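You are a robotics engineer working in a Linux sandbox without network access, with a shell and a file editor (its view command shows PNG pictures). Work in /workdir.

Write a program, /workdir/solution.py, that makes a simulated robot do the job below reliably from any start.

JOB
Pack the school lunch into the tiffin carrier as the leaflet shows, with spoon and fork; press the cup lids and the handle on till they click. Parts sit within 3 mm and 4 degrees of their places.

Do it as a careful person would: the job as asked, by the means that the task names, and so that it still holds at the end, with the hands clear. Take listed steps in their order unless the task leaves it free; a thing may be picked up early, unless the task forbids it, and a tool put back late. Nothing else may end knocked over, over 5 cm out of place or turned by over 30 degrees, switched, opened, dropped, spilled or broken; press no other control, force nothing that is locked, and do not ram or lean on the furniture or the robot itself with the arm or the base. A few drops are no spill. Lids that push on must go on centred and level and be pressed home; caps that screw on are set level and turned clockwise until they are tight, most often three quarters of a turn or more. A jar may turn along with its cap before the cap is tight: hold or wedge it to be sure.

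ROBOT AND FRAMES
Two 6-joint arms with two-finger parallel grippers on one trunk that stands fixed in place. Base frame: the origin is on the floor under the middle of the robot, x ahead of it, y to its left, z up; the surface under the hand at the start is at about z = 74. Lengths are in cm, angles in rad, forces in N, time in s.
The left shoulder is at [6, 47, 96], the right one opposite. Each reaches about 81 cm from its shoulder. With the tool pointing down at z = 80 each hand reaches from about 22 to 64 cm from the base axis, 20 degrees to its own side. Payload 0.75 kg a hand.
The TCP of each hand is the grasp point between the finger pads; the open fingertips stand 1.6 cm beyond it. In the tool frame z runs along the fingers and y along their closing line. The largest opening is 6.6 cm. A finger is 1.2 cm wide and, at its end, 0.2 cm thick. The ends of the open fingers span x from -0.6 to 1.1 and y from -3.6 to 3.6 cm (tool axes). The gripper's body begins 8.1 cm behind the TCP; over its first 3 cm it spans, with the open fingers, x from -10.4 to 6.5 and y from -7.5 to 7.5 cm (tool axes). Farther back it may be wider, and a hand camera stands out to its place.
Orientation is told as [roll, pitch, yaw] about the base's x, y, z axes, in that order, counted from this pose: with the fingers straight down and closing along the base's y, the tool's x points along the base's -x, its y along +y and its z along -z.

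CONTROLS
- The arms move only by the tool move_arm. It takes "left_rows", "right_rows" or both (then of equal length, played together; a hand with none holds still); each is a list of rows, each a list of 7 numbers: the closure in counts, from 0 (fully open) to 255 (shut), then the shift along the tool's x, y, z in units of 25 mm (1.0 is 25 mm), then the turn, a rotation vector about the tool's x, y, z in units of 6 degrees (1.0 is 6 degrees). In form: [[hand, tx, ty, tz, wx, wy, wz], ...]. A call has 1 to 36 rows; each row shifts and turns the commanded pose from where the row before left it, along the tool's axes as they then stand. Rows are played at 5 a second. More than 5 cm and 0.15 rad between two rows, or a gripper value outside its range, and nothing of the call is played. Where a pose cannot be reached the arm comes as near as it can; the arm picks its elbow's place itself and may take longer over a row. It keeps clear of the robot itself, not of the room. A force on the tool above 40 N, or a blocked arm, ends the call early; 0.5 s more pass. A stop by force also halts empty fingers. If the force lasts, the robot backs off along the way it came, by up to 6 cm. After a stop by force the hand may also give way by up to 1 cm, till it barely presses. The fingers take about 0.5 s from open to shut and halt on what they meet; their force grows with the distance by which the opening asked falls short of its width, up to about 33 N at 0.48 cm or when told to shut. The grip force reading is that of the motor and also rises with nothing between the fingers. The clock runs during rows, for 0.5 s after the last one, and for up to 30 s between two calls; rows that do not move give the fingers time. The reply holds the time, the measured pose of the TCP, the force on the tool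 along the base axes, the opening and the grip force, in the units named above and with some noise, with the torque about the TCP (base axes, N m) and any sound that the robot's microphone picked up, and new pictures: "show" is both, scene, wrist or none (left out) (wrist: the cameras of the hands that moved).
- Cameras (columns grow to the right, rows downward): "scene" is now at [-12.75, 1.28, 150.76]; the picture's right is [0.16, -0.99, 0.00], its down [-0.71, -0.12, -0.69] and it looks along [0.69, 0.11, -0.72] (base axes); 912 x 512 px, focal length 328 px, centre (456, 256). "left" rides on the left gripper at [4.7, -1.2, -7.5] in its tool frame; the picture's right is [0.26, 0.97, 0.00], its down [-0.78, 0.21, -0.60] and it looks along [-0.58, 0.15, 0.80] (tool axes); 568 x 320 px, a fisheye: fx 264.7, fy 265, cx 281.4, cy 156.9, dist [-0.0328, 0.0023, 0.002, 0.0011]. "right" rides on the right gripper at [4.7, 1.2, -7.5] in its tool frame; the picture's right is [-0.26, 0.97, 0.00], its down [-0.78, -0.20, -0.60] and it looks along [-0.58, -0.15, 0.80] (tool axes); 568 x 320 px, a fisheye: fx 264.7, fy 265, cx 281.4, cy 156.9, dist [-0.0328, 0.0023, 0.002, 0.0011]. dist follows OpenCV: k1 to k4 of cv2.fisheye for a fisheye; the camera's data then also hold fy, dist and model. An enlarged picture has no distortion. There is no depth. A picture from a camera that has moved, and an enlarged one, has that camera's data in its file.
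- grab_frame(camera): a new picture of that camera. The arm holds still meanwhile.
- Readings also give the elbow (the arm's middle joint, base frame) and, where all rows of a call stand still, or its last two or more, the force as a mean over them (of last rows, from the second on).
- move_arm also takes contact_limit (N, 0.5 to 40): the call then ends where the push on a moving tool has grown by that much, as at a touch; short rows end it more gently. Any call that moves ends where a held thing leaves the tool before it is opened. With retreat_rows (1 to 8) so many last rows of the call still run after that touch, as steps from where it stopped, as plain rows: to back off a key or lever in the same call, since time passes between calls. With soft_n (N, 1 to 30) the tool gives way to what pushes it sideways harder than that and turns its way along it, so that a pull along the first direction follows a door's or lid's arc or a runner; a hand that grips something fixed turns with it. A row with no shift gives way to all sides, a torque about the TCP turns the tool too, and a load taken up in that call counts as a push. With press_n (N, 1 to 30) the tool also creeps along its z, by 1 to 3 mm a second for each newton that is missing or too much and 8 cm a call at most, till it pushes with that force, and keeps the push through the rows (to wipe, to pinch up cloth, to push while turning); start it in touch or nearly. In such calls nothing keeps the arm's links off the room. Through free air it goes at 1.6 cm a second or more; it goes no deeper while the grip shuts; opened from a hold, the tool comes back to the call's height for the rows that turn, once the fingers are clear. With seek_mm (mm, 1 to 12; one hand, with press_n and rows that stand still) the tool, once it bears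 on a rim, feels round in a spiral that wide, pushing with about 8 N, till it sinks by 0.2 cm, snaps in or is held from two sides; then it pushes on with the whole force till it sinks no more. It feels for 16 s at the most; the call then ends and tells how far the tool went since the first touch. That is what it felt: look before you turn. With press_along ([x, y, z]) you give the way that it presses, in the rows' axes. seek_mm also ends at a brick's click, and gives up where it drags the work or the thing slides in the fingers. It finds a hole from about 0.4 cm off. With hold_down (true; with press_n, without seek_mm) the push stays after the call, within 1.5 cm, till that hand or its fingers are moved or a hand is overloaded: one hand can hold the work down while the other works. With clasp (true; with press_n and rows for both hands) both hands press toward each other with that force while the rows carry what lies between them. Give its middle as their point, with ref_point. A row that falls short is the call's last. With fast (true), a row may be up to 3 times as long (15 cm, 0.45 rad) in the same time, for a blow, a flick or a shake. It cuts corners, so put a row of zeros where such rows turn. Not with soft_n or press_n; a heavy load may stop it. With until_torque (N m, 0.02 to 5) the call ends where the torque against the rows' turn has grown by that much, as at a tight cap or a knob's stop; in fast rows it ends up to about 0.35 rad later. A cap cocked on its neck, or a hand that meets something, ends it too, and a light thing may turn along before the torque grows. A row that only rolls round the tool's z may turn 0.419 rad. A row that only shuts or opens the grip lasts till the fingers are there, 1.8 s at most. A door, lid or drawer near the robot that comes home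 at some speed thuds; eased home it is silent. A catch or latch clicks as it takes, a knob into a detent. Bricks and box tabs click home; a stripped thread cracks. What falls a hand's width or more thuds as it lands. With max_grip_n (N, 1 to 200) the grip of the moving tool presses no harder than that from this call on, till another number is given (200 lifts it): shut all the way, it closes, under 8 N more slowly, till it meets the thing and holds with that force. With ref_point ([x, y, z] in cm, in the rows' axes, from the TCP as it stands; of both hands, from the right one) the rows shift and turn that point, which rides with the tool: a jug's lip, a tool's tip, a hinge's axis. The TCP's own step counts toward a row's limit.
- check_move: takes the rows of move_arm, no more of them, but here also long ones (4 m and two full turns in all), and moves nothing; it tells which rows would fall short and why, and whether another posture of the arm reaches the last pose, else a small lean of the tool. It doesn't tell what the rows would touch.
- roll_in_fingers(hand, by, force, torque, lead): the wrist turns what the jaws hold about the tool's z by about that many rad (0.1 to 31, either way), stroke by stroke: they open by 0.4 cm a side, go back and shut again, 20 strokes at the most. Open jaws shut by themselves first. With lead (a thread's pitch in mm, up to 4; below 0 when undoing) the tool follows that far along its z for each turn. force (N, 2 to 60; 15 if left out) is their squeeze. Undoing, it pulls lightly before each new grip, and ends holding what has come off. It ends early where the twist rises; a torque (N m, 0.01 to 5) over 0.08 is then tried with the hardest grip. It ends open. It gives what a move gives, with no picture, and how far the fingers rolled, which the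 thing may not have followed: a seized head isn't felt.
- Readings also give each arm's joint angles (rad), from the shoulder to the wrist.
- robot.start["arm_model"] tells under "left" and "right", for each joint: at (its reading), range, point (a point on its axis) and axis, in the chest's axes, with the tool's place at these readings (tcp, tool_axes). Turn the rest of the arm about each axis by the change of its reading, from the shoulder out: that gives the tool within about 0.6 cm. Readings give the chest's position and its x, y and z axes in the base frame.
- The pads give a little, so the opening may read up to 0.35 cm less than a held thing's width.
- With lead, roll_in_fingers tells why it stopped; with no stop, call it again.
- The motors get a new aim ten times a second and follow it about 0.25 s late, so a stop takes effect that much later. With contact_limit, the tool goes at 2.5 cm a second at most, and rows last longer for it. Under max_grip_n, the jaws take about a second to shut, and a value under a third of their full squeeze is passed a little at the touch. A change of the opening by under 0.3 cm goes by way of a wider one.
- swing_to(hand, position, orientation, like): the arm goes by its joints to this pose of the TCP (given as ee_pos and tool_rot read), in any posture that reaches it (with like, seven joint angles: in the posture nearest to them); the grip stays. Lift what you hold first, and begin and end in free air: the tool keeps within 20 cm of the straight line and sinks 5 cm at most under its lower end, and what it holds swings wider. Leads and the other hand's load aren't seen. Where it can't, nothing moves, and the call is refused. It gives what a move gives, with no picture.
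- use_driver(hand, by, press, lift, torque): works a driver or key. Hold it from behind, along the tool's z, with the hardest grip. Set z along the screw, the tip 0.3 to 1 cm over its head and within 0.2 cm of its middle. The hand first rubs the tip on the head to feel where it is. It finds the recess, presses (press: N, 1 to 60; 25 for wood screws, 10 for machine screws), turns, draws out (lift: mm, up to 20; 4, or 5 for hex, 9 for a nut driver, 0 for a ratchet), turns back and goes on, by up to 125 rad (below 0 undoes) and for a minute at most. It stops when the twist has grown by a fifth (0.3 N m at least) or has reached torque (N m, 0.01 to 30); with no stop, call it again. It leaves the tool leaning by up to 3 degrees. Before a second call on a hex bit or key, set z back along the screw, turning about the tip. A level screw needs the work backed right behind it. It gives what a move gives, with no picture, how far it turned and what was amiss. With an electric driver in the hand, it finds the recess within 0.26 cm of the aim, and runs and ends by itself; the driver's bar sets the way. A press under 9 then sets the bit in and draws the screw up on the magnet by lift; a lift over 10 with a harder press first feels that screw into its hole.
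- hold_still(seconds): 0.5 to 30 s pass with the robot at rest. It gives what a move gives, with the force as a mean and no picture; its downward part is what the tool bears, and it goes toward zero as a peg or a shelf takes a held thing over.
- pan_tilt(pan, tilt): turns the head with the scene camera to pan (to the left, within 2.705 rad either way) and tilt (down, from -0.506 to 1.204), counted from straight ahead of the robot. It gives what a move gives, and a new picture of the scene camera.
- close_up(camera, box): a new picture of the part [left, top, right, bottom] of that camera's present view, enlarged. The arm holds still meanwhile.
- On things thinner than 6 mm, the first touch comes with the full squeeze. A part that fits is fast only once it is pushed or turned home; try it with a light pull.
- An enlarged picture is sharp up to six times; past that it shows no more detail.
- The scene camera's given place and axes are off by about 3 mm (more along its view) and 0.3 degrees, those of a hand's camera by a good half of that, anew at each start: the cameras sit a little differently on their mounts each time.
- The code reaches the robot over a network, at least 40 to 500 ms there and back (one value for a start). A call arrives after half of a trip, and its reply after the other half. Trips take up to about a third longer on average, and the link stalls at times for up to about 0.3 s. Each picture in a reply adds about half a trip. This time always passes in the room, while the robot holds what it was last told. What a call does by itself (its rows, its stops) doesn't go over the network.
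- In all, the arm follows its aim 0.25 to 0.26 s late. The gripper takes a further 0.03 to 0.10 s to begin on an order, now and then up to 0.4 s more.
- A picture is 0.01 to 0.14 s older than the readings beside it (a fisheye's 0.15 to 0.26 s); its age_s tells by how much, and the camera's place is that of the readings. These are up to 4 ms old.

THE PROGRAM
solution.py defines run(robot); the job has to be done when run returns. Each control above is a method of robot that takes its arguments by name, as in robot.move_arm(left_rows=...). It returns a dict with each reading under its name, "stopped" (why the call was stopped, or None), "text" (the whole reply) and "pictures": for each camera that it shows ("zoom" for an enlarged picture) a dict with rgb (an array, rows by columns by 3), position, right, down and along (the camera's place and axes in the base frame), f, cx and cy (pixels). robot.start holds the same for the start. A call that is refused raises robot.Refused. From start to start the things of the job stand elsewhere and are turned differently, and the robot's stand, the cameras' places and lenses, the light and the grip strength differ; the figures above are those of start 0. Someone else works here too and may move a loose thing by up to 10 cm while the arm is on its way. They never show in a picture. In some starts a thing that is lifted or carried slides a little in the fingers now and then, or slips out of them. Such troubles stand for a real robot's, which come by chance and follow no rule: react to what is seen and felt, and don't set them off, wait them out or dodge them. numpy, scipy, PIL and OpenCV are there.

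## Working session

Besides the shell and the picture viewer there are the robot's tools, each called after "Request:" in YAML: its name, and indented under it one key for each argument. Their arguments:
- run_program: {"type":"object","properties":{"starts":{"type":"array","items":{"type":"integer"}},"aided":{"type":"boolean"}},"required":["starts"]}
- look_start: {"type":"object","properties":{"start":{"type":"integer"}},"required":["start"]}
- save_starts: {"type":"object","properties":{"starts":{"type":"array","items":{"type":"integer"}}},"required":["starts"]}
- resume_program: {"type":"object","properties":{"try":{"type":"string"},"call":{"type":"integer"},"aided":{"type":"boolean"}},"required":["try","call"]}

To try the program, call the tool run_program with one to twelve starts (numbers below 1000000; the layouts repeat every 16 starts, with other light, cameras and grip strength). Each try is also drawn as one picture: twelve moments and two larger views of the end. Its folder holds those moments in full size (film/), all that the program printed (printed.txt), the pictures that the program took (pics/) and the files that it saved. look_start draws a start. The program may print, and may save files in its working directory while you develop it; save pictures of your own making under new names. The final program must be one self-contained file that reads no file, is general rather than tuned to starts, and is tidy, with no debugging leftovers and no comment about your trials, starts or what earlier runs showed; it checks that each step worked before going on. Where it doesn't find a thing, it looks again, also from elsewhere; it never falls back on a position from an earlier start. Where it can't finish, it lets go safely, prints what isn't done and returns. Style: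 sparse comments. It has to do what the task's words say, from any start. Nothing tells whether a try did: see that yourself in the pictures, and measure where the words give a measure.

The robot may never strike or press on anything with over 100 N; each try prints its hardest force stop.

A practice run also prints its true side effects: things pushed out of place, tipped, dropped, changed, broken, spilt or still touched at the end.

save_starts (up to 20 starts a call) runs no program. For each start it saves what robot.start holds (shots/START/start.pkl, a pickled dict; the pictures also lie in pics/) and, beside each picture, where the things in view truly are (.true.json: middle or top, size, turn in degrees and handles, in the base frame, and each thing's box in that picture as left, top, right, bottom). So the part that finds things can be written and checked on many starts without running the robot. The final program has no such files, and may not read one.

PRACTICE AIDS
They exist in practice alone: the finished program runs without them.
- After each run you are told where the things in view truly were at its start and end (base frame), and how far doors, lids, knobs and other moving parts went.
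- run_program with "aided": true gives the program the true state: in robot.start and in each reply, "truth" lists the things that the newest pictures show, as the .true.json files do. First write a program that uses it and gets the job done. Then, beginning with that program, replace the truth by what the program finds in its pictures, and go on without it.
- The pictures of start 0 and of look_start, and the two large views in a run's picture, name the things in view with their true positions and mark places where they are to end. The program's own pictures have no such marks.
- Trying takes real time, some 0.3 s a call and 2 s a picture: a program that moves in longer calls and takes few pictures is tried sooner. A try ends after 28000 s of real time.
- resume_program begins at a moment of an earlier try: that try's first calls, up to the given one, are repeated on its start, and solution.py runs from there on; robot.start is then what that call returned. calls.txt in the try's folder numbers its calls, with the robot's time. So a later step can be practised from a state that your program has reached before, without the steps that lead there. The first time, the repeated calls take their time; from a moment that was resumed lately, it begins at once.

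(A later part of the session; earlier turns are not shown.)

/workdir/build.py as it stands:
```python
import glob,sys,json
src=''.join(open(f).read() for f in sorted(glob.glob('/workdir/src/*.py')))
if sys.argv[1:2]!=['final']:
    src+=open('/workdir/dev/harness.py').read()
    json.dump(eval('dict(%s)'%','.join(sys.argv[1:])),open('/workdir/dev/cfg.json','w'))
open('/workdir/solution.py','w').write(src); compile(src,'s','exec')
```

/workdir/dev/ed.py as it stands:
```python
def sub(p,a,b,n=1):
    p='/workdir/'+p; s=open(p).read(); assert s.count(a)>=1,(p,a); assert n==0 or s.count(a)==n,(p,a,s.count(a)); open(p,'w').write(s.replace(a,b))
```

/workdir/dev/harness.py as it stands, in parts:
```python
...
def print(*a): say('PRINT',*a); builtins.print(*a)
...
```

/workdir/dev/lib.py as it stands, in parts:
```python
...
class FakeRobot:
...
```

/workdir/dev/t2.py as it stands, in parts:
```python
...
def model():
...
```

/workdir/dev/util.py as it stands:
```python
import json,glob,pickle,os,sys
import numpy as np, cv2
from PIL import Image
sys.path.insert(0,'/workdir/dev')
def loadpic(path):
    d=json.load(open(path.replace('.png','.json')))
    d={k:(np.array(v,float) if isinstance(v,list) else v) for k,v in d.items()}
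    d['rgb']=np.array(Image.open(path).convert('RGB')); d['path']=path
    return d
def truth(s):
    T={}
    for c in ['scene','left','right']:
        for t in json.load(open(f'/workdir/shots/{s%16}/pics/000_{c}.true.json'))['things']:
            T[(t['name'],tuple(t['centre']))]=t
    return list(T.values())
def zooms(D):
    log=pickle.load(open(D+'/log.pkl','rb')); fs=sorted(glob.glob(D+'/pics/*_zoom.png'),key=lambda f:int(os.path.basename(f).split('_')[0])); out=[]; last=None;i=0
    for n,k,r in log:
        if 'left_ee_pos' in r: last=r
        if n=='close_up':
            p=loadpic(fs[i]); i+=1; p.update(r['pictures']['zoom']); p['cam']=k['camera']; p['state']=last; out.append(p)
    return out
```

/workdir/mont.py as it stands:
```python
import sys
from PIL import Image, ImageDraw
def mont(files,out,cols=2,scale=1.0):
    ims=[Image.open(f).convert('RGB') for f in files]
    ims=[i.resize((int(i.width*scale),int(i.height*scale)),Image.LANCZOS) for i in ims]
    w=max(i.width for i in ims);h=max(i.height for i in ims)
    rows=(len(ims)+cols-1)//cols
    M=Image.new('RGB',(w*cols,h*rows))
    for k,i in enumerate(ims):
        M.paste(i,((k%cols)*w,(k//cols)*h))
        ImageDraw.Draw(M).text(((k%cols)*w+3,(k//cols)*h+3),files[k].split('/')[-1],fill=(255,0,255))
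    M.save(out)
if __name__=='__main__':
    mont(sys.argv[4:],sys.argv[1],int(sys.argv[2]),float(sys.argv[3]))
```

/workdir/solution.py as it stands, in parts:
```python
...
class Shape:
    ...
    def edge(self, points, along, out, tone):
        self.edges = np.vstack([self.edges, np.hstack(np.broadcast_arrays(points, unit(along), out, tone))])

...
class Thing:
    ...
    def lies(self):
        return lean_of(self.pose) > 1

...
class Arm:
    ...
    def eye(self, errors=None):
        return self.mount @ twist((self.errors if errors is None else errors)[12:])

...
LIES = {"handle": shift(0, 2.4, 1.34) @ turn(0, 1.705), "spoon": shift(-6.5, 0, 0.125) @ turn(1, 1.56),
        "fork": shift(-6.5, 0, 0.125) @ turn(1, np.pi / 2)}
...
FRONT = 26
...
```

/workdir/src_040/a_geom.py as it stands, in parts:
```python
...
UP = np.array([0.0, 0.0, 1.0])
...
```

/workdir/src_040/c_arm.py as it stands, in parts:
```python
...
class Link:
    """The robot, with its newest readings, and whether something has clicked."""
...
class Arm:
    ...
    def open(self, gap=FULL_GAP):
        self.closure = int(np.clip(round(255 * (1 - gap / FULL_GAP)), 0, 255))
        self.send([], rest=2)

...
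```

```bash
cd /workdir; P=runs/040_start146/pics; F=$(ls $P | grep png | sort -n | awk -F_ '$1>=418 && $1<=459' | tr '\n' ' '); echo $F; python3 mont.py /tmp/m1.png 4 0.55 $(for f in $F; do echo $P/$f; done | grep zoom) $(for f in $F; do echo $P/$f; done | grep left); sed -n 385,418p runs/040_start146/calls.txt | tr '\n' ';'; cd dev; cat > t140.py <<'E'
from lib import *
for d in sorted(glob.glob('/workdir/shots/*/start.pkl')):
    s=pickle.load(open(d,'rb')); L=Link(FakeRobot(s))
    print(d.split('/')[-2],*['%s crook %.4f at %.3f'%(x,Arm(L,x).crook,s['arm_model'][x]['at'][1]) for x in('left','right')])
print(s['arm_model']['left'])
E
python3 t140.py
```

```text
418_zoom.png 420_left.png 421_zoom.png 427_left.png 428_zoom.png 434_left.png 435_zoom.png 439_left.png 440_zoom.png 442_left.png 443_zoom.png 448_left.png 449_zoom.png 452_zoom.png 455_left.png 456_zoom.png 458_left.png 459_zoom.png
385 648.3 s close_up;386 650.0 s move_arm;387 651.2 s move_arm;388 652.5 s move_arm;389 654.0 s move_arm;390 656.2 s move_arm;391 656.5 s grab_frame;392 656.9 s close_up;393 666.1 s move_arm;394 667.5 s move_arm;395 667.8 s grab_frame;396 668.3 s close_up;397 670.3 s move_arm;398 670.6 s grab_frame;399 671.1 s close_up;400 673.4 s move_arm;401 674.6 s move_arm;402 677.4 s move_arm;403 679.8 s move_arm;404 680.1 s grab_frame;405 680.5 s close_up;406 682.1 s move_arm;407 683.5 s move_arm;408 683.8 s close_up;409 687.3 s move_arm;410 688.7 s move_arm;411 688.9 s grab_frame;412 689.4 s close_up;413 692.0 s move_arm;414 692.3 s grab_frame;415 692.7 s close_up;416 695.1 s move_arm;417 698.1 s move_arm;418 700.6 s move_arm;0 left crook 0.1959 at 0.053 right crook 0.1960 at 0.592
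1 left crook 0.2249 at -0.210 right crook 0.1960 at 0.803
10 left crook 0.1958 at -0.050 right crook 0.1961 at 0.538
11 left crook 0.1960 at -0.004 right crook 0.1961 at 0.478
12 left crook 0.1959 at -0.109 right crook 0.1959 at 0.717
13 left crook 0.1959 at -0.172 right crook 0.1960 at 0.651
14 left crook 0.1959 at -0.161 right crook 0.1960 at 0.717
145 left crook 0.3597 at -0.278 right crook 0.1959 at 0.733
15 left crook 0.1961 at 0.130 right crook 0.1959 at 0.627
2 left crook 0.1959 at -0.153 right crook 0.1959 at 0.677
3 left crook 0.1959 at 0.103 right crook 0.1961 at 0.883
4 left crook 0.1960 at 0.010 right crook 0.1960 at 0.510
5 left crook 0.1960 at 0.022 right crook 0.1960 at 0.579
6 left crook 0.1960 at 0.088 right crook 0.1959 at 0.735
7 left crook 0.1958 at 0.170 right crook 0.1959 at 0.476
8 left crook 0.1960 at 0.098 right crook 0.1960 at 0.683
9 left crook 0.1960 at -0.001 right crook 0.1959 at 0.833
{'at': [0.85678, -0.00122, 0.0, 1.41895, -0.0007, 1.74515, 0.85434], 'range': [[-3.05433, 3.05433], [-1.81514, 1.22173], [0.0, 0.0], [0.03491, 3.10669], [-3.05433, 3.05433], [-1.8326, 2.19911], [-3.05433, 3.05433]], 'point': [[6.0, 47.0, -4.8], [6.0, 47.0, 0.0], [6.0, 47.0, 0.0], [9.88, 42.53, 30.01], [22.82, 27.59, 33.06], [29.29, 20.12, 34.58], [29.15, 20.29, 24.11]], 'axis': [[0.0, 0.0, -1.0], [0.7558, 0.6548, 0.0], [0.0, 0.0, 0.0], [0.7558, 0.6548, 0.0], [-0.6472, 0.7469, -0.1524], [0.7557, 0.6549, 0.0008], [0.0134, -0.0166, 0.9998]], 'slides': [False, False, False, False, False, False, False], 'tcp': [29.03, 20.45, 14.61], 'tool_axes': [[-0.9999, 0.0014, 0.0126], [0.0016, 0.9999, 0.0166], [-0.0126, 0.0166, -0.9998]]}
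```

View /tmp/m1.png

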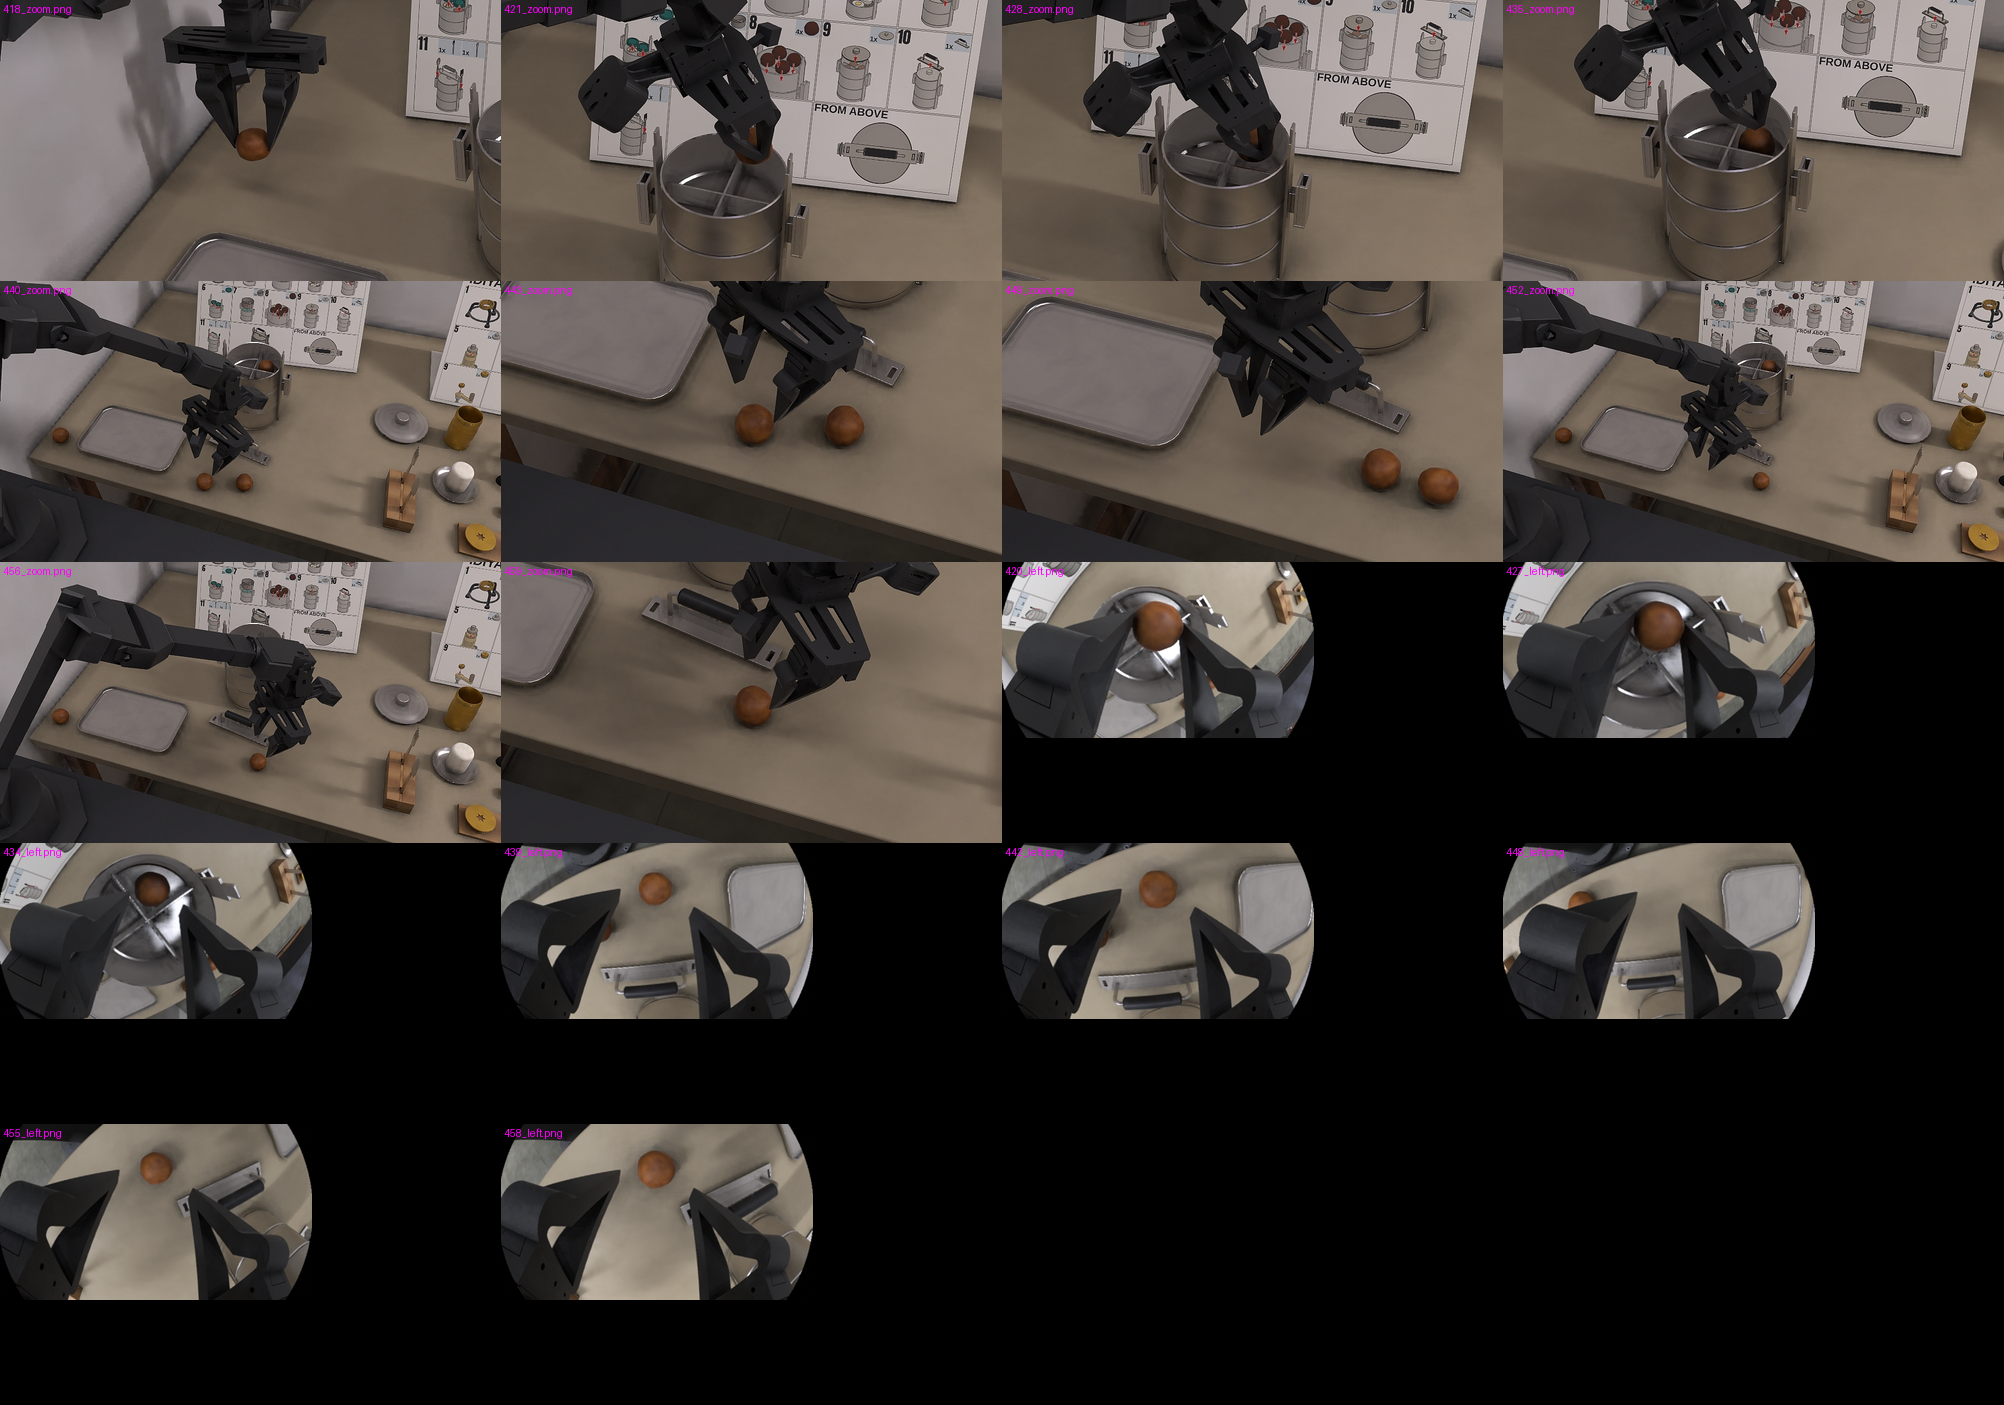

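```bash
cd /workdir; ls src; grep -n "crook" src/*.py; cat dev/t140.py; grep -n "def free_places" -A45 src/*.py
```

```text
a_geom.py
b_shapes.py
c_arm.py
d_vision.py
e_find.py
f_world.py
g_plan.py
h_job.py
src/c_arm.py:44:        self.crook = np.arccos(reach[2] / self.upper) - model["at"][1]
src/c_arm.py:84:        elbow = shift(*self.shoulder) @ turn(2, s * q[0]) @ turn(1, q[1] + self.crook) @ shift(z=self.upper)
src/c_arm.py:85:        wrist = elbow @ turn(1, q[2] - self.crook) @ shift(z=self.fore) @ turn(2, s * q[3])
src/c_arm.py:96:        return np.array([self.sign * waist, rise - self.crook, bend + self.crook, self.sign * np.arctan2(M[1, 2], M[0, 2]),
src/c_arm.py:131:        return inside and q[2] - self.crook > bend and 0.7 * bend < q[4] < 2.2 - bend / 2 and abs(q[3]) < 2.2 - bend
src/c_arm.py:159:        torque = -9.8 * moves[2] + [0, 12.7 * upper * np.sign(q[1] + self.crook) + 4.8 * fore, 4.8 * fore, 0, 0, 0]
src/g_plan.py:145:        strain = max(0.6 * max(0, 0.6 + self.arm.crook - q[2]) + max(0, 0.55 - q[4]) + 0.05 * abs(q[3]) + 0.02 * abs(q[5])
from lib import *
for d in sorted(glob.glob('/workdir/shots/*/start.pkl')):
    s=pickle.load(open(d,'rb')); L=Link(FakeRobot(s))
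    print(d.split('/')[-2],*['%s crook %.4f at %.3f'%(x,Arm(L,x).crook,s['arm_model'][x]['at'][1]) for x in('left','right')])
print(s['arm_model']['left'])
src/h_job.py:270:    def free_places(self, thing, turned):
src/h_job.py-271-        """Free places on the table, the handiest first; for an upright spoon or fork, the free slots of the stand."""
src/h_job.py-272-        world, shape, chosen = self.world, thing.shape, []
src/h_job.py-273-        others = [other for other in world.things if other is not thing]
src/h_job.py-274-        if thing.kind in CUTLERY and not thing.lies():
src/h_job.py-275-            slots = [Place(thing.kind, offset, STOOD, stand) for stand in world.all("stand") for offset in SLOTS]
src/h_job.py-276-            return [slot for slot in slots if all(apart(slot.pose, piece.pose) > 2 for piece in others if piece.kind in CUTLERY)]
src/h_job.py-277-        taken = cKDTree(np.vstack([world.clutter] + [other.dots() for other in others])[:, :2])
src/h_job.py-278-        spots = np.stack(np.meshgrid(np.arange(30, 62.0), np.arange(-8, 58.0), TABLE + 0.4), -1).reshape(-1, 3)
src/h_job.py-279-        for other in others:
src/h_job.py-280-            spots = spots[other.shape.hull.distance(apply(inv(other.pose), spots)) > 0]
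src/h_job.py-281-        reach, moved, to_frame = (np.linalg.norm((spots - point)[:, :2], axis=1)
src/h_job.py-282-                                  for point in (self.left.shoulder, thing.pose[:3, 3], world.frame().pose[:3, 3]))
src/h_job.py-283-        if thing.kind == "frame":
src/h_job.py-284-            costs = 0.25 * np.maximum(reach - 52, 0) + 0.2 * moved + 2 * (moved > 4.2) + 99 * (reach > HANDY - 2)
src/h_job.py-285-        else:
src/h_job.py-286-            costs = 0.25 * np.maximum(reach - 48, 0) + 0.05 * moved + 0.5 * np.maximum(16 + 4 * thing.lies() - to_frame, 0)
src/h_job.py-287-        tilt = LIES[thing.kind] if thing.lies() else np.eye(4)
src/h_job.py-288-        if thing.kind == "handle" and thing.lies() and turned:
src/h_job.py-289-            # It is let go on the edge of its plate, and rights itself.
src/h_job.py-290-            tilt = shift(z=0.5) @ turn(0, 0.35)
src/h_job.py-291-        footprint, options = np.unique((apply(tilt, shape.dots) * [2, 2, 0]).round(), axis=0) / 2, []
src/h_job.py-292-        turns = 1 if thing.lies() else shape.turns
src/h_job.py-293-        for yaw in np.arange(0, 2 * np.pi / turns, np.pi / 4) if turns and turned else [yaw_of(thing.pose)]:
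src/h_job.py-294-            dots = (spots[:, None] + apply(turn(2, yaw), footprint))[..., :2]
src/h_job.py-295-            room = np.min([taken.query(dots, distance_upper_bound=4)[0], dots[..., 0] - FRONT, world.wall - dots[..., 1]], axis=(0, 2))
src/h_job.py-296-            options += [(cost - min(free, 4), yaw, *spot[:2]) for cost, free, spot in zip(costs, room, spots) if free > 1.2 and cost < 9]
src/h_job.py-297-        for _, yaw, x, y in sorted(options):
src/h_job.py-298-            if all(np.hypot(x - other[1], y - other[2]) > 4 or yaw != other[0] for other in chosen):
src/h_job.py-299-                chosen.append((yaw, x, y))
src/h_job.py-300-        entry = Entry(CRUISE, drops=(0, 0.5, 1.0) if thing.kind in CUTLERY else (0,))
src/h_job.py-301-        return [Place(thing.kind, flat(x, y, yaw=yaw), entry, tilt=tilt) for yaw, x, y in chosen[:30]]
src/h_job.py-302-
src/h_job.py-303-    def set_down(self, arm):
src/h_job.py-304-        for place in (place for turned in (True, False) for place in self.free_places(arm.load, turned)):
src/h_job.py-305-            way = self.way_in(arm, place)
src/h_job.py-306-            if way:
src/h_job.py-307-                return self.put(arm, place, way)
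src/h_job.py-308-        raise GiveUp(f"there is no room to set the {arm.load.kind} down")
src/h_job.py-309-
src/h_job.py-310-    def takers(self, thing, stack=(), give=0.0, least=NO):
src/h_job.py-311-        """The spaces of the arms that can get at a thing."""
src/h_job.py-312-        spaces = (Space(self.world, arm, [thing], stack, give) for arm in self.arms)
src/h_job.py-313-        return [space for space in spaces if choose_hold(space, thing)[0] > least]
src/h_job.py-314-
src/h_job.py-315-    def relay(self, thing, place=None, direct=NO, stack=()):
```

```bash
cd /workdir; sed -n 25,100p src/c_arm.py; cat > /tmp/e1.py <<'E'
from ed import sub
sub('src/c_arm.py','self.crook = np.arccos(reach[2] / self.upper) - model["at"][1]','self.crook = np.arctan2(np.cross(UP, reach) @ model["axis"][1], reach[2]) - model["at"][1]')
E
cd dev; PYTHONPATH=. python3 /tmp/e1.py; cd ..; python3 build.py final; cd dev; python3 t140.py; grep -n "^FRONT" ../src/*.py; nproc; free -g
```

```text
        self.clicked |= bool(re.search("click|snap", str(reply.get("heard"))))
        return reply


class Arm:
    # The likely size of an arm's errors: joint zeros, base shift and tilt, camera shift and turn.
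    spread = np.r_[0.04, 0.02, 0.02, 0.07, 0.07, 0.07, 1.2, 1.2, 0.6, 0.004, 0.004, 1e-5, [0.17] * 3, [0.003] * 3]
    likely = 0

    def __init__(self, link, side):
        self.link, self.side = link, side
        self.sign = 1 if side == "right" else -1
        model = link.now["arm_model"][side]
        points = np.array(model["point"])
        self.shoulder = points[1] + link.now["chest position"]
        self.upper = np.linalg.norm(points[3] - points[1])
        self.fore = np.linalg.norm(points[5] - points[3])
        self.hand = np.linalg.norm(model["tcp"] - points[5])
        reach = points[3] - points[1]
        self.crook = np.arccos(reach[2] / self.upper) - model["at"][1]
        self.limits = np.delete(model["range"], 2, 0)
        self.mount = inv(self.read_pose()) @ camera_pose(link.now["pictures"][side])
        self.errors = np.zeros(len(self.spread))
        self.nudge = np.eye(4)
        self.gain = None
        self.aim = self.read_pose()
        self.aim_known = False
        self.slack = np.zeros(6)
        self.bias = np.array([0, -0.0025, 0.001, 0, 0, 0])
        self.band = DEAD_BAND.copy()
        self.goal = self.read_joints()
        self.closure = 0
        self.load = None
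        self.grip = None
        self.hold = None
        self.way_out = []
        self.push = 0.0
        self.push_point = (0, 0, TIP)

    def reading(self, name):
        return self.link.now[f"{self.side}_{name}"]

    @property
    def gap(self):
        return self.reading("finger_gap")

    def read_pose(self):
        T = shift(*self.reading("ee_pos"))
        T[:3, :3] = Rotation.from_euler("xyz", self.reading("tool_rot")).as_matrix()
        return T @ DOWN

    def read_joints(self):
        q = np.delete(self.reading("joint angles"), 2)
        fine = self.solve(self.read_pose())
        return fine if fine is not None and np.abs(fine - q).max() < 0.02 else q

    def chain(self, q):
        """Elbow, wrist and tool frames for these joint angles."""
        s = self.sign
        elbow = shift(*self.shoulder) @ turn(2, s * q[0]) @ turn(1, q[1] + self.crook) @ shift(z=self.upper)
        wrist = elbow @ turn(1, q[2] - self.crook) @ shift(z=self.fore) @ turn(2, s * q[3])
        return elbow, wrist, wrist @ turn(1, q[4]) @ turn(2, s * q[5]) @ shift(z=self.hand)

    def solve(self, T):
        w = T[:3, 3] - T[:3, 2] * self.hand - self.shoulder
        cos = (w @ w - self.upper ** 2 - self.fore ** 2) / (2 * self.upper * self.fore)
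        if abs(cos) >= 1:
            return None
        bend, waist = np.arccos(cos), np.arctan2(w[1], w[0])
        rise = np.arctan2(np.hypot(w[0], w[1]), w[2]) - np.arctan2(self.fore * np.sin(bend), self.upper + self.fore * cos)
        M = (turn(2, waist) @ turn(1, rise + bend)).T @ T
        return np.array([self.sign * waist, rise - self.crook, bend + self.crook, self.sign * np.arctan2(M[1, 2], M[0, 2]),
                         np.arccos(np.clip(M[2, 2], -1, 1)), self.sign * np.arctan2(M[2, 1], -M[2, 0])])

    def base(self, errors):
        return self.nudge @ shift(*self.shoulder) @ twist(errors[6:12]) @ shift(*-self.shoulder)
0 left crook 0.1959 at 0.053 right crook 0.1960 at 0.592
1 left crook 0.1960 at -0.210 right crook 0.1960 at 0.803
10 left crook 0.1958 at -0.050 right crook 0.1961 at 0.538
11 left crook 0.1960 at -0.004 right crook 0.1961 at 0.478
12 left crook 0.1959 at -0.109 right crook 0.1959 at 0.717
13 left crook 0.1959 at -0.172 right crook 0.1960 at 0.651
14 left crook 0.1959 at -0.161 right crook 0.1960 at 0.717
145 left crook 0.1960 at -0.278 right crook 0.1959 at 0.733
15 left crook 0.1961 at 0.130 right crook 0.1959 at 0.627
2 left crook 0.1959 at -0.153 right crook 0.1959 at 0.677
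3 left crook 0.1959 at 0.103 right crook 0.1961 at 0.883
4 left crook 0.1960 at 0.010 right crook 0.1960 at 0.510
5 left crook 0.1960 at 0.022 right crook 0.1960 at 0.579
6 left crook 0.1961 at 0.088 right crook 0.1960 at 0.735
7 left crook 0.1958 at 0.170 right crook 0.1959 at 0.476
8 left crook 0.1960 at 0.098 right crook 0.1960 at 0.683
9 left crook 0.1960 at -0.001 right crook 0.1959 at 0.833
{'at': [0.85678, -0.00122, 0.0, 1.41895, -0.0007, 1.74515, 0.85434], 'range': [[-3.05433, 3.05433], [-1.81514, 1.22173], [0.0, 0.0], [0.03491, 3.10669], [-3.05433, 3.05433], [-1.8326, 2.19911], [-3.05433, 3.05433]], 'point': [[6.0, 47.0, -4.8], [6.0, 47.0, 0.0], [6.0, 47.0, 0.0], [9.88, 42.53, 30.01], [22.82, 27.59, 33.06], [29.29, 20.12, 34.58], [29.15, 20.29, 24.11]], 'axis': [[0.0, 0.0, -1.0], [0.7558, 0.6548, 0.0], [0.0, 0.0, 0.0], [0.7558, 0.6548, 0.0], [-0.6472, 0.7469, -0.1524], [0.7557, 0.6549, 0.0008], [0.0134, -0.0166, 0.9998]], 'slides': [False, False, False, False, False, False, False], 'tcp': [29.03, 20.45, 14.61], 'tool_axes': [[-0.9999, 0.0014, 0.0126], [0.0016, 0.9999, 0.0166], [-0.0126, 0.0166, -0.9998]]}
../src/g_plan.py:8:FRONT = 26
2
               total        used        free      shared  buff/cache   available
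Mem:               3           0           3           0           0           3
Swap:              0           0           0
```

```bash
cd /workdir; grep -n "^FOOD\|^CUTLERY\|^ROUND\|^LOOSE" src/*.py; cat > /tmp/e1.py <<'E'
from ed import sub
sub('src/h_job.py','''        tilt = LIES[thing.kind] if thing.lies() else np.eye(4)
        if thing.kind == "handle" and thing.lies() and turned:''','''        if thing.kind in ("egg", "fritter"):
            # What can roll is kept away from the table's edge.
            costs += 0.25 * np.maximum(FRONT + 11 - spots[:, 0], 0)
        tilt = LIES[thing.kind] if thing.lies() else np.eye(4)
        if thing.kind == "handle" and thing.lies() and turned:''')
E
cd dev; PYTHONPATH=. python3 /tmp/e1.py; cd ..; python3 build.py final; python3 -c "import solution; print(solution.run)"; diff solution.py final_040.py; cp solution.py final_042.py; cp -r src src_042
```

```text
src/e_find.py:8:FOOD = "egg", "fritter"
src/e_find.py:9:CUTLERY = "spoon", "fork"
<function run at 0x7f4f9b95e3e0>
437c437
<         self.crook = np.arctan2(np.cross(UP, reach) @ model["axis"][1], reach[2]) - model["at"][1]
---
>         self.crook = np.arccos(reach[2] / self.upper) - model["at"][1]
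2059,2061d2058
<         if thing.kind in ("egg", "fritter"):
<             # What can roll is kept away from the table's edge.
<             costs += 0.25 * np.maximum(FRONT + 11 - spots[:, 0], 0)
```

Request:
run_program:
  starts: [161,149,150,151,152,153,154]

```text
start 161: the program ran to its end; ended at 904 s after 622 calls; force stops 0; side effects: none; picture: runs/043_start161/film.png
truly, at the start (base frame, cm): tiffin carrier frame middle [52.9, 22.5, 83.8], turned -90.0 degrees; noodle tin middle [57.8, 38.8, 76.8], turned 85.0 degrees; plain tin middle [58.9, 55.3, 76.8], turned 63.0 degrees; divided tin middle [57.9, 5.5, 76.8], turned 110.0 degrees; tiffin carrier lid middle [58.0, -11.4, 75.4], turned 94.0 degrees; boiled egg half middle [32.4, 29.3, 75.0], turned -40.0 degrees; boiled egg half middle [41.7, 30.6, 75.0], turned 130.0 degrees; sweet rice fritter middle [35.6, 60.1, 75.4], turned -78.0 degrees; sweet rice fritter middle [29.1, 46.6, 75.4], turned 128.0 degrees; sweet rice fritter middle [45.5, 59.2, 75.4], turned -29.0 degrees; sweet rice fritter middle [42.7, 23.8, 75.4], turned -112.0 degrees; stew cup middle [37.7, 4.9, 75.5], turned 55.0 degrees; sauce cup middle [40.6, 16.8, 75.5], turned 106.0 degrees; tiffin spoon middle [31.7, -7.3, 81.1], turned -99.0 degrees; tiffin fork middle [38.0, -8.4, 81.1], turned -99.0 degrees; carrier handle middle [62.5, 22.2, 76.4], turned 81.0 degrees
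truly, at the end (base frame, cm): tiffin carrier frame middle [52.9, 22.5, 83.8], turned -90.0 degrees; noodle tin middle [52.9, 22.4, 77.2], turned -24.0 degrees; plain tin middle [52.8, 22.4, 82.2], turned -18.0 degrees; divided tin middle [52.8, 22.5, 87.2], turned 90.0 degrees; tiffin carrier lid middle [52.9, 22.5, 90.8], turned -167.0 degrees; sweet rice fritter middle [50.6, 20.4, 86.6], turned 88.0 degrees; tiffin spoon middle [52.9, 29.9, 89.0], turned 90.0 degrees; tiffin fork middle [52.6, 14.8, 89.0], turned -91.0 degrees; carrier handle middle [52.9, 22.5, 94.7], turned 90.0 degrees; teal cup lid middle [53.0, 19.7, 83.0], turned 146.0 degrees; fine-holed die middle [34.4, -33.9, 76.3], turned 90.0 degrees; threaded spindle middle [34.4, -50.0, 79.6], turned 90.0 degrees; wide-holed die middle [34.4, -42.1, 76.3], turned 90.0 degrees; star die middle [34.4, -25.7, 76.3], turned 90.0 degrees; wooden die board middle [34.4, -37.5, 75.8], turned -90.0 degrees; brass thumb nut middle [42.4, -31.5, 74.7], turned 90.0 degrees
The lunch is packed.

start 149: the program ran to its end; ended at 890 s after 648 calls; force stops 0; side effects: none; picture: runs/043_start149/film.png
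truly, at the start (base frame, cm): tiffin carrier frame middle [57.6, 27.2, 83.8], turned 175.0 degrees; noodle tin middle [57.9, 43.6, 76.8], turned -84.0 degrees; plain tin middle [60.1, 59.5, 76.8], turned 1.0 degrees; divided tin middle [55.6, 11.2, 76.8], turned 114.0 degrees; tiffin carrier lid middle [52.7, -4.5, 75.4], turned 95.0 degrees; boiled egg half middle [36.4, 58.3, 75.3], turned -5.0 degrees; boiled egg half middle [39.3, 51.2, 75.3], turned 98.0 degrees; sweet rice fritter middle [29.2, 57.5, 75.6], turned 84.0 degrees; sweet rice fritter middle [34.2, 27.4, 75.4], turned -70.0 degrees; sweet rice fritter middle [31.5, 35.3, 75.4], turned -62.0 degrees; sweet rice fritter middle [48.1, 42.5, 75.4], turned 95.0 degrees; stew cup middle [40.9, 18.9, 75.5], turned 89.0 degrees; sauce cup middle [43.6, 6.5, 75.5], turned 90.0 degrees; tiffin spoon middle [35.7, -2.4, 81.1], turned -104.0 degrees; tiffin fork middle [41.9, -4.0, 81.1], turned -104.0 degrees; carrier handle middle [43.2, 30.6, 76.4], turned -63.0 degrees
truly, at the end (base frame, cm): tiffin carrier frame middle [58.0, 27.1, 83.8], turned 176.0 degrees; noodle tin middle [57.9, 27.2, 77.2], turned -98.0 degrees; plain tin middle [57.9, 27.2, 82.2], turned -42.0 degrees; divided tin middle [57.9, 27.2, 87.2], turned 175.0 degrees; tiffin carrier lid middle [57.9, 27.2, 90.8], turned 100.0 degrees; tiffin spoon middle [50.7, 27.6, 89.0], turned 176.0 degrees; tiffin fork middle [65.5, 26.6, 89.0], turned -4.0 degrees; carrier handle middle [58.0, 27.1, 94.7], turned -4.0 degrees; threaded spindle middle [34.4, -45.0, 79.6], turned 90.0 degrees; wide-holed die middle [34.4, -37.1, 76.3], turned 90.0 degrees; fine-holed die middle [34.4, -28.9, 76.3], turned 90.0 degrees; wooden die board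 middle [34.4, -32.5, 75.8], turned -90.0 degrees; star die middle [34.4, -20.7, 76.3], turned 90.0 degrees; brass thumb nut middle [42.4, -26.5, 74.7], turned 90.0 degrees; press crank middle [43.4, -47.4, 76.5], turned -90.0 degrees; three-legged press stand middle [53.8, -32.5, 78.7], turned -90.0 degrees
Trying again: something has been moved.
The lunch is packed.

start 150: the program ran to its end; ended at 916 s after 638 calls; force stops 0; side effects: none; picture: runs/043_start150/film.png
truly, at the start (base frame, cm): tiffin carrier frame middle [53.6, 23.1, 83.8], turned -88.0 degrees; noodle tin middle [60.4, 39.4, 76.8], turned 90.0 degrees; plain tin middle [52.9, 53.4, 76.8], turned 91.0 degrees; divided tin middle [57.9, 5.5, 76.8], turned 110.0 degrees; tiffin carrier lid middle [52.4, -9.0, 75.4], turned 90.0 degrees; boiled egg half middle [41.1, 10.1, 75.0], turned 167.0 degrees; boiled egg half middle [37.2, 38.0, 75.3], turned -179.0 degrees; sweet rice fritter middle [32.0, 25.1, 75.4], turned -6.0 degrees; sweet rice fritter middle [38.7, 44.6, 75.8], turned 49.0 degrees; sweet rice fritter middle [32.6, 60.4, 75.4], turned -36.0 degrees; sweet rice fritter middle [39.0, 51.7, 75.8], turned -73.0 degrees; stew cup middle [45.9, 2.7, 75.5], turned 66.0 degrees; sauce cup middle [33.4, -16.2, 75.5], turned -153.0 degrees; tiffin spoon middle [34.2, -8.2, 81.1], turned -90.0 degrees; tiffin fork middle [40.6, -8.2, 81.1], turned -90.0 degrees; carrier handle middle [39.6, 23.1, 76.4], turned -84.0 degrees
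truly, at the end (base frame, cm): tiffin carrier frame middle [53.6, 23.1, 83.8], turned -88.0 degrees; noodle tin middle [53.6, 23.1, 77.2], turned 169.0 degrees; plain tin middle [53.5, 23.1, 82.2], turned 14.0 degrees; divided tin middle [53.6, 23.2, 87.2], turned 89.0 degrees; tiffin carrier lid middle [53.6, 23.2, 90.8], turned 132.0 degrees; stew cup middle [53.5, 25.8, 81.7], turned -153.0 degrees; tiffin spoon middle [53.3, 30.5, 89.0], turned -88.0 degrees; tiffin fork middle [54.0, 15.3, 89.0], turned -88.0 degrees; carrier handle middle [53.6, 23.1, 94.7], turned -88.0 degrees; teal cup lid middle [53.6, 20.4, 83.0], turned -75.0 degrees; fine-holed die middle [34.4, -33.9, 76.3], turned 90.0 degrees; threaded spindle middle [34.4, -50.0, 79.6], turned 90.0 degrees; wide-holed die middle [34.4, -42.1, 76.3], turned 90.0 degrees; star die middle [34.4, -25.7, 76.3], turned 90.0 degrees; wooden die board middle [34.4, -37.5, 75.8], turned -90.0 degrees; brass thumb nut middle [42.4, -31.5, 74.7], turned 90.0 degrees
Trying again: something has been moved.
Trying again: the left arm is held up by something.
The lunch is packed.

start 151: the program ran to its end; ended at 906 s after 679 calls; force stops 0; side effects: none; picture: runs/043_start151/film.png
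truly, at the start (base frame, cm): tiffin carrier frame middle [54.1, 22.6, 83.8], turned -89.0 degrees; noodle tin middle [55.5, 39.5, 76.8], turned 85.0 degrees; plain tin middle [59.5, 53.3, 76.8], turned 89.0 degrees; divided tin middle [57.9, 5.5, 76.8], turned 110.0 degrees; tiffin carrier lid middle [61.2, -11.2, 75.4], turned 89.0 degrees; boiled egg half middle [34.4, 48.6, 75.3], turned -99.0 degrees; boiled egg half middle [33.1, 32.4, 75.0], turned -26.0 degrees; sweet rice fritter middle [28.7, 46.9, 75.4], turned 178.0 degrees; sweet rice fritter middle [34.8, 20.1, 75.4], turned 14.0 degrees; sweet rice fritter middle [48.9, 58.4, 75.4], turned 64.0 degrees; sweet rice fritter middle [40.9, 45.0, 75.8], turned -60.0 degrees; stew cup middle [42.0, 8.7, 75.5], turned 61.0 degrees; sauce cup middle [34.3, -17.3, 75.5], turned -151.0 degrees; tiffin spoon middle [30.8, -9.6, 81.1], turned -89.0 degrees; tiffin fork middle [37.2, -9.5, 81.1], turned -89.0 degrees; carrier handle middle [43.9, 21.6, 76.4], turned -85.0 degrees
truly, at the end (base frame, cm): tiffin carrier frame middle [54.1, 22.5, 83.8], turned -89.0 degrees; noodle tin middle [54.0, 22.6, 77.2], turned -50.0 degrees; plain tin middle [54.0, 22.6, 82.2], turned 24.0 degrees; divided tin middle [54.0, 22.5, 87.2], turned 94.0 degrees; tiffin carrier lid middle [54.1, 22.5, 90.8], turned 172.0 degrees; sweet rice fritter middle [51.7, 24.6, 86.6], turned 48.0 degrees; stew cup middle [53.9, 25.4, 81.7], turned -176.0 degrees; tiffin spoon middle [53.8, 30.1, 89.0], turned -89.0 degrees; tiffin fork middle [54.5, 14.8, 89.0], turned -89.0 degrees; carrier handle middle [54.1, 22.5, 94.7], turned -88.0 degrees; fine-holed die middle [34.4, -33.9, 76.3], turned 90.0 degrees; threaded spindle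 middle [34.4, -50.0, 79.6], turned 90.0 degrees; wide-holed die middle [34.4, -42.1, 76.3], turned 90.0 degrees; star die middle [34.4, -25.7, 76.3], turned 90.0 degrees; wooden die board middle [34.4, -37.5, 75.8], turned -90.0 degrees; brass thumb nut middle [42.4, -31.5, 74.7], turned 90.0 degrees
Trying again: something has been moved.
The lunch is packed.

start 152: the program ran to its end; ended at 1095 s after 689 calls; force stops 0; side effects: none; picture: runs/043_start152/film.png
truly, at the start (base frame, cm): tiffin carrier frame middle [50.7, 22.1, 83.8], turned 6.0 degrees; noodle tin middle [57.1, 39.4, 76.8], turned 97.0 degrees; plain tin middle [56.1, 54.3, 76.8], turned 96.0 degrees; divided tin middle [61.2, 6.7, 76.8], turned 101.0 degrees; tiffin carrier lid middle [52.7, -9.2, 75.4], turned 89.0 degrees; boiled egg half middle [37.8, 27.0, 75.0], turned 108.0 degrees; boiled egg half middle [35.8, 36.7, 75.3], turned 130.0 degrees; sweet rice fritter middle [41.4, 60.2, 75.4], turned -141.0 degrees; sweet rice fritter middle [46.9, 38.8, 75.4], turned -102.0 degrees; sweet rice fritter middle [33.7, 45.7, 75.8], turned 143.0 degrees; sweet rice fritter middle [30.7, 28.9, 75.4], turned 103.0 degrees; stew cup middle [44.4, 8.5, 75.5], turned 98.0 degrees; sauce cup middle [34.5, -14.8, 75.5], turned 72.0 degrees; tiffin spoon middle [35.6, -8.0, 81.1], turned -91.0 degrees; tiffin fork middle [42.0, -8.1, 81.1], turned -91.0 degrees; carrier handle middle [33.5, 19.2, 76.4], turned -9.0 degrees
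truly, at the end (base frame, cm): tiffin carrier frame middle [50.8, 22.1, 83.8], turned 5.0 degrees; noodle tin middle [50.9, 22.1, 77.2], turned 94.0 degrees; plain tin middle [50.9, 22.1, 82.2], turned 63.0 degrees; divided tin middle [50.8, 22.1, 87.2], turned -175.0 degrees; tiffin carrier lid middle [50.9, 22.1, 90.8], turned 135.0 degrees; tiffin spoon middle [43.0, 21.3, 89.0], turned 5.0 degrees; tiffin fork middle [58.5, 22.7, 89.0], turned -175.0 degrees; carrier handle middle [50.8, 22.1, 94.7], turned -174.0 degrees; fine-holed die middle [34.4, -33.9, 76.3], turned 90.0 degrees; threaded spindle middle [34.4, -50.0, 79.6], turned 90.0 degrees; wide-holed die middle [34.4, -42.1, 76.3], turned 90.0 degrees; star die middle [34.4, -25.7, 76.3], turned 90.0 degrees; wooden die board middle [34.4, -37.5, 75.8], turned -90.0 degrees; brass thumb nut middle [42.4, -31.5, 74.7], turned 90.0 degrees; rice dough roll middle [45.9, -22.0, 77.1], turned 90.0 degrees; three-legged press stand middle [53.8, -37.5, 78.7], turned -90.0 degrees
The lunch is packed.

start 153: the program ran to its end; ended at 1071 s after 657 calls; force stops 0; side effects: none; picture: runs/043_start153/film.png
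truly, at the start (base frame, cm): tiffin carrier frame middle [55.7, 23.4, 83.8], turned -89.0 degrees; noodle tin middle [57.2, 39.5, 76.8], turned 91.0 degrees; plain tin middle [53.0, 55.5, 76.8], turned 89.0 degrees; divided tin middle [58.3, 5.9, 76.8], turned 108.0 degrees; tiffin carrier lid middle [60.4, -9.7, 75.4], turned 91.0 degrees; boiled egg half middle [32.2, 58.9, 75.0], turned -87.0 degrees; boiled egg half middle [40.9, 38.4, 75.3], turned -90.0 degrees; sweet rice fritter middle [32.3, 29.7, 75.4], turned -78.0 degrees; sweet rice fritter middle [34.6, 43.4, 75.8], turned -18.0 degrees; sweet rice fritter middle [40.9, 51.6, 75.8], turned -130.0 degrees; sweet rice fritter middle [65.7, 52.9, 75.4], turned -105.0 degrees; stew cup middle [39.1, 7.9, 75.5], turned -9.0 degrees; sauce cup middle [35.6, -15.0, 75.5], turned -68.0 degrees; tiffin spoon middle [34.3, -6.4, 81.1], turned -102.0 degrees; tiffin fork middle [40.6, -7.8, 81.1], turned -102.0 degrees; carrier handle middle [41.9, 19.7, 76.4], turned 86.0 degrees
truly, at the end (base frame, cm): tiffin carrier frame middle [55.8, 23.4, 83.8], turned -89.0 degrees; noodle tin middle [55.9, 23.4, 77.2], turned 171.0 degrees; plain tin middle [55.9, 23.4, 82.2], turned 10.0 degrees; divided tin middle [55.8, 23.4, 87.2], turned 92.0 degrees; tiffin carrier lid middle [55.8, 23.5, 90.8], turned 133.0 degrees; tiffin spoon middle [55.7, 31.2, 89.0], turned -89.0 degrees; tiffin fork middle [55.7, 15.8, 89.0], turned -90.0 degrees; carrier handle middle [55.8, 23.4, 94.7], turned -89.0 degrees; fine-holed die middle [34.4, -33.9, 76.3], turned 90.0 degrees; threaded spindle middle [34.4, -50.0, 79.6], turned 90.0 degrees; wide-holed die middle [34.4, -42.1, 76.3], turned 90.0 degrees; star die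 middle [34.4, -25.7, 76.3], turned 90.0 degrees; wooden die board middle [34.4, -37.5, 75.8], turned -90.0 degrees; brass thumb nut middle [42.4, -31.5, 74.7], turned 90.0 degrees; rice dough roll middle [45.9, -22.0, 77.1], turned 90.0 degrees; three-legged press stand middle [53.9, -37.5, 78.7], turned -90.0 degrees
Trying again: the left arm was stopped: stopped in row 5 (left hand): the held thing left the tool; the commanded pose is now the measured one.
The lunch is packed.

start 154: the program ran to its end; ended at 980 s after 657 calls; force stops 0; side effects: none; picture: runs/043_start154/film.png
truly, at the start (base frame, cm): tiffin carrier frame middle [53.5, 23.1, 83.8], turned -91.0 degrees; noodle tin middle [57.9, 40.2, 76.8], turned 87.0 degrees; plain tin middle [53.8, 55.8, 76.8], turned 112.0 degrees; divided tin middle [56.7, 6.2, 76.8], turned 101.0 degrees; tiffin carrier lid middle [54.4, -9.9, 75.4], turned 92.0 degrees; boiled egg half middle [31.5, 62.1, 75.0], turned 62.0 degrees; boiled egg half middle [39.1, 59.7, 75.0], turned 174.0 degrees; sweet rice fritter middle [28.4, 44.9, 75.4], turned 92.0 degrees; sweet rice fritter middle [40.4, 32.6, 75.6], turned 9.0 degrees; sweet rice fritter middle [42.4, 26.6, 75.4], turned -11.0 degrees; sweet rice fritter middle [32.7, 28.8, 75.4], turned 70.0 degrees; stew cup middle [30.2, 20.9, 75.5], turned -18.0 degrees; sauce cup middle [36.8, -15.6, 75.5], turned 128.0 degrees; tiffin spoon middle [34.4, -6.0, 81.1], turned -91.0 degrees; tiffin fork middle [40.8, -6.2, 81.1], turned -91.0 degrees; carrier handle middle [42.0, 14.3, 76.4], turned -114.0 degrees
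truly, at the end (base frame, cm): tiffin carrier frame middle [53.3, 23.2, 83.8], turned -91.0 degrees; noodle tin middle [53.3, 23.3, 77.2], turned -24.0 degrees; plain tin middle [53.3, 23.2, 82.2], turned 20.0 degrees; divided tin middle [53.3, 23.3, 87.2], turned 88.0 degrees; tiffin carrier lid middle [53.3, 23.2, 90.8], turned 151.0 degrees; sweet rice fritter middle [51.1, 21.1, 86.6], turned 159.0 degrees; sweet rice fritter middle [51.0, 25.5, 86.6], turned 87.0 degrees; tiffin spoon middle [53.5, 30.6, 89.0], turned 89.0 degrees; tiffin fork middle [52.9, 15.6, 89.0], turned -91.0 degrees; carrier handle middle [53.3, 23.2, 94.7], turned 89.0 degrees; teal cup lid middle [53.1, 20.4, 83.0], turned -151.0 degrees; fine-holed die middle [34.4, -33.9, 76.3], turned 90.0 degrees; threaded spindle middle [34.4, -50.0, 79.6], turned 90.0 degrees; wide-holed die middle [34.4, -42.1, 76.3], turned 90.0 degrees; star die middle [34.4, -25.7, 76.3], turned 90.0 degrees; wooden die board middle [34.4, -37.5, 75.8], turned -90.0 degrees
Trying again: the cup lid is not where it was.
The lunch is packed.
```

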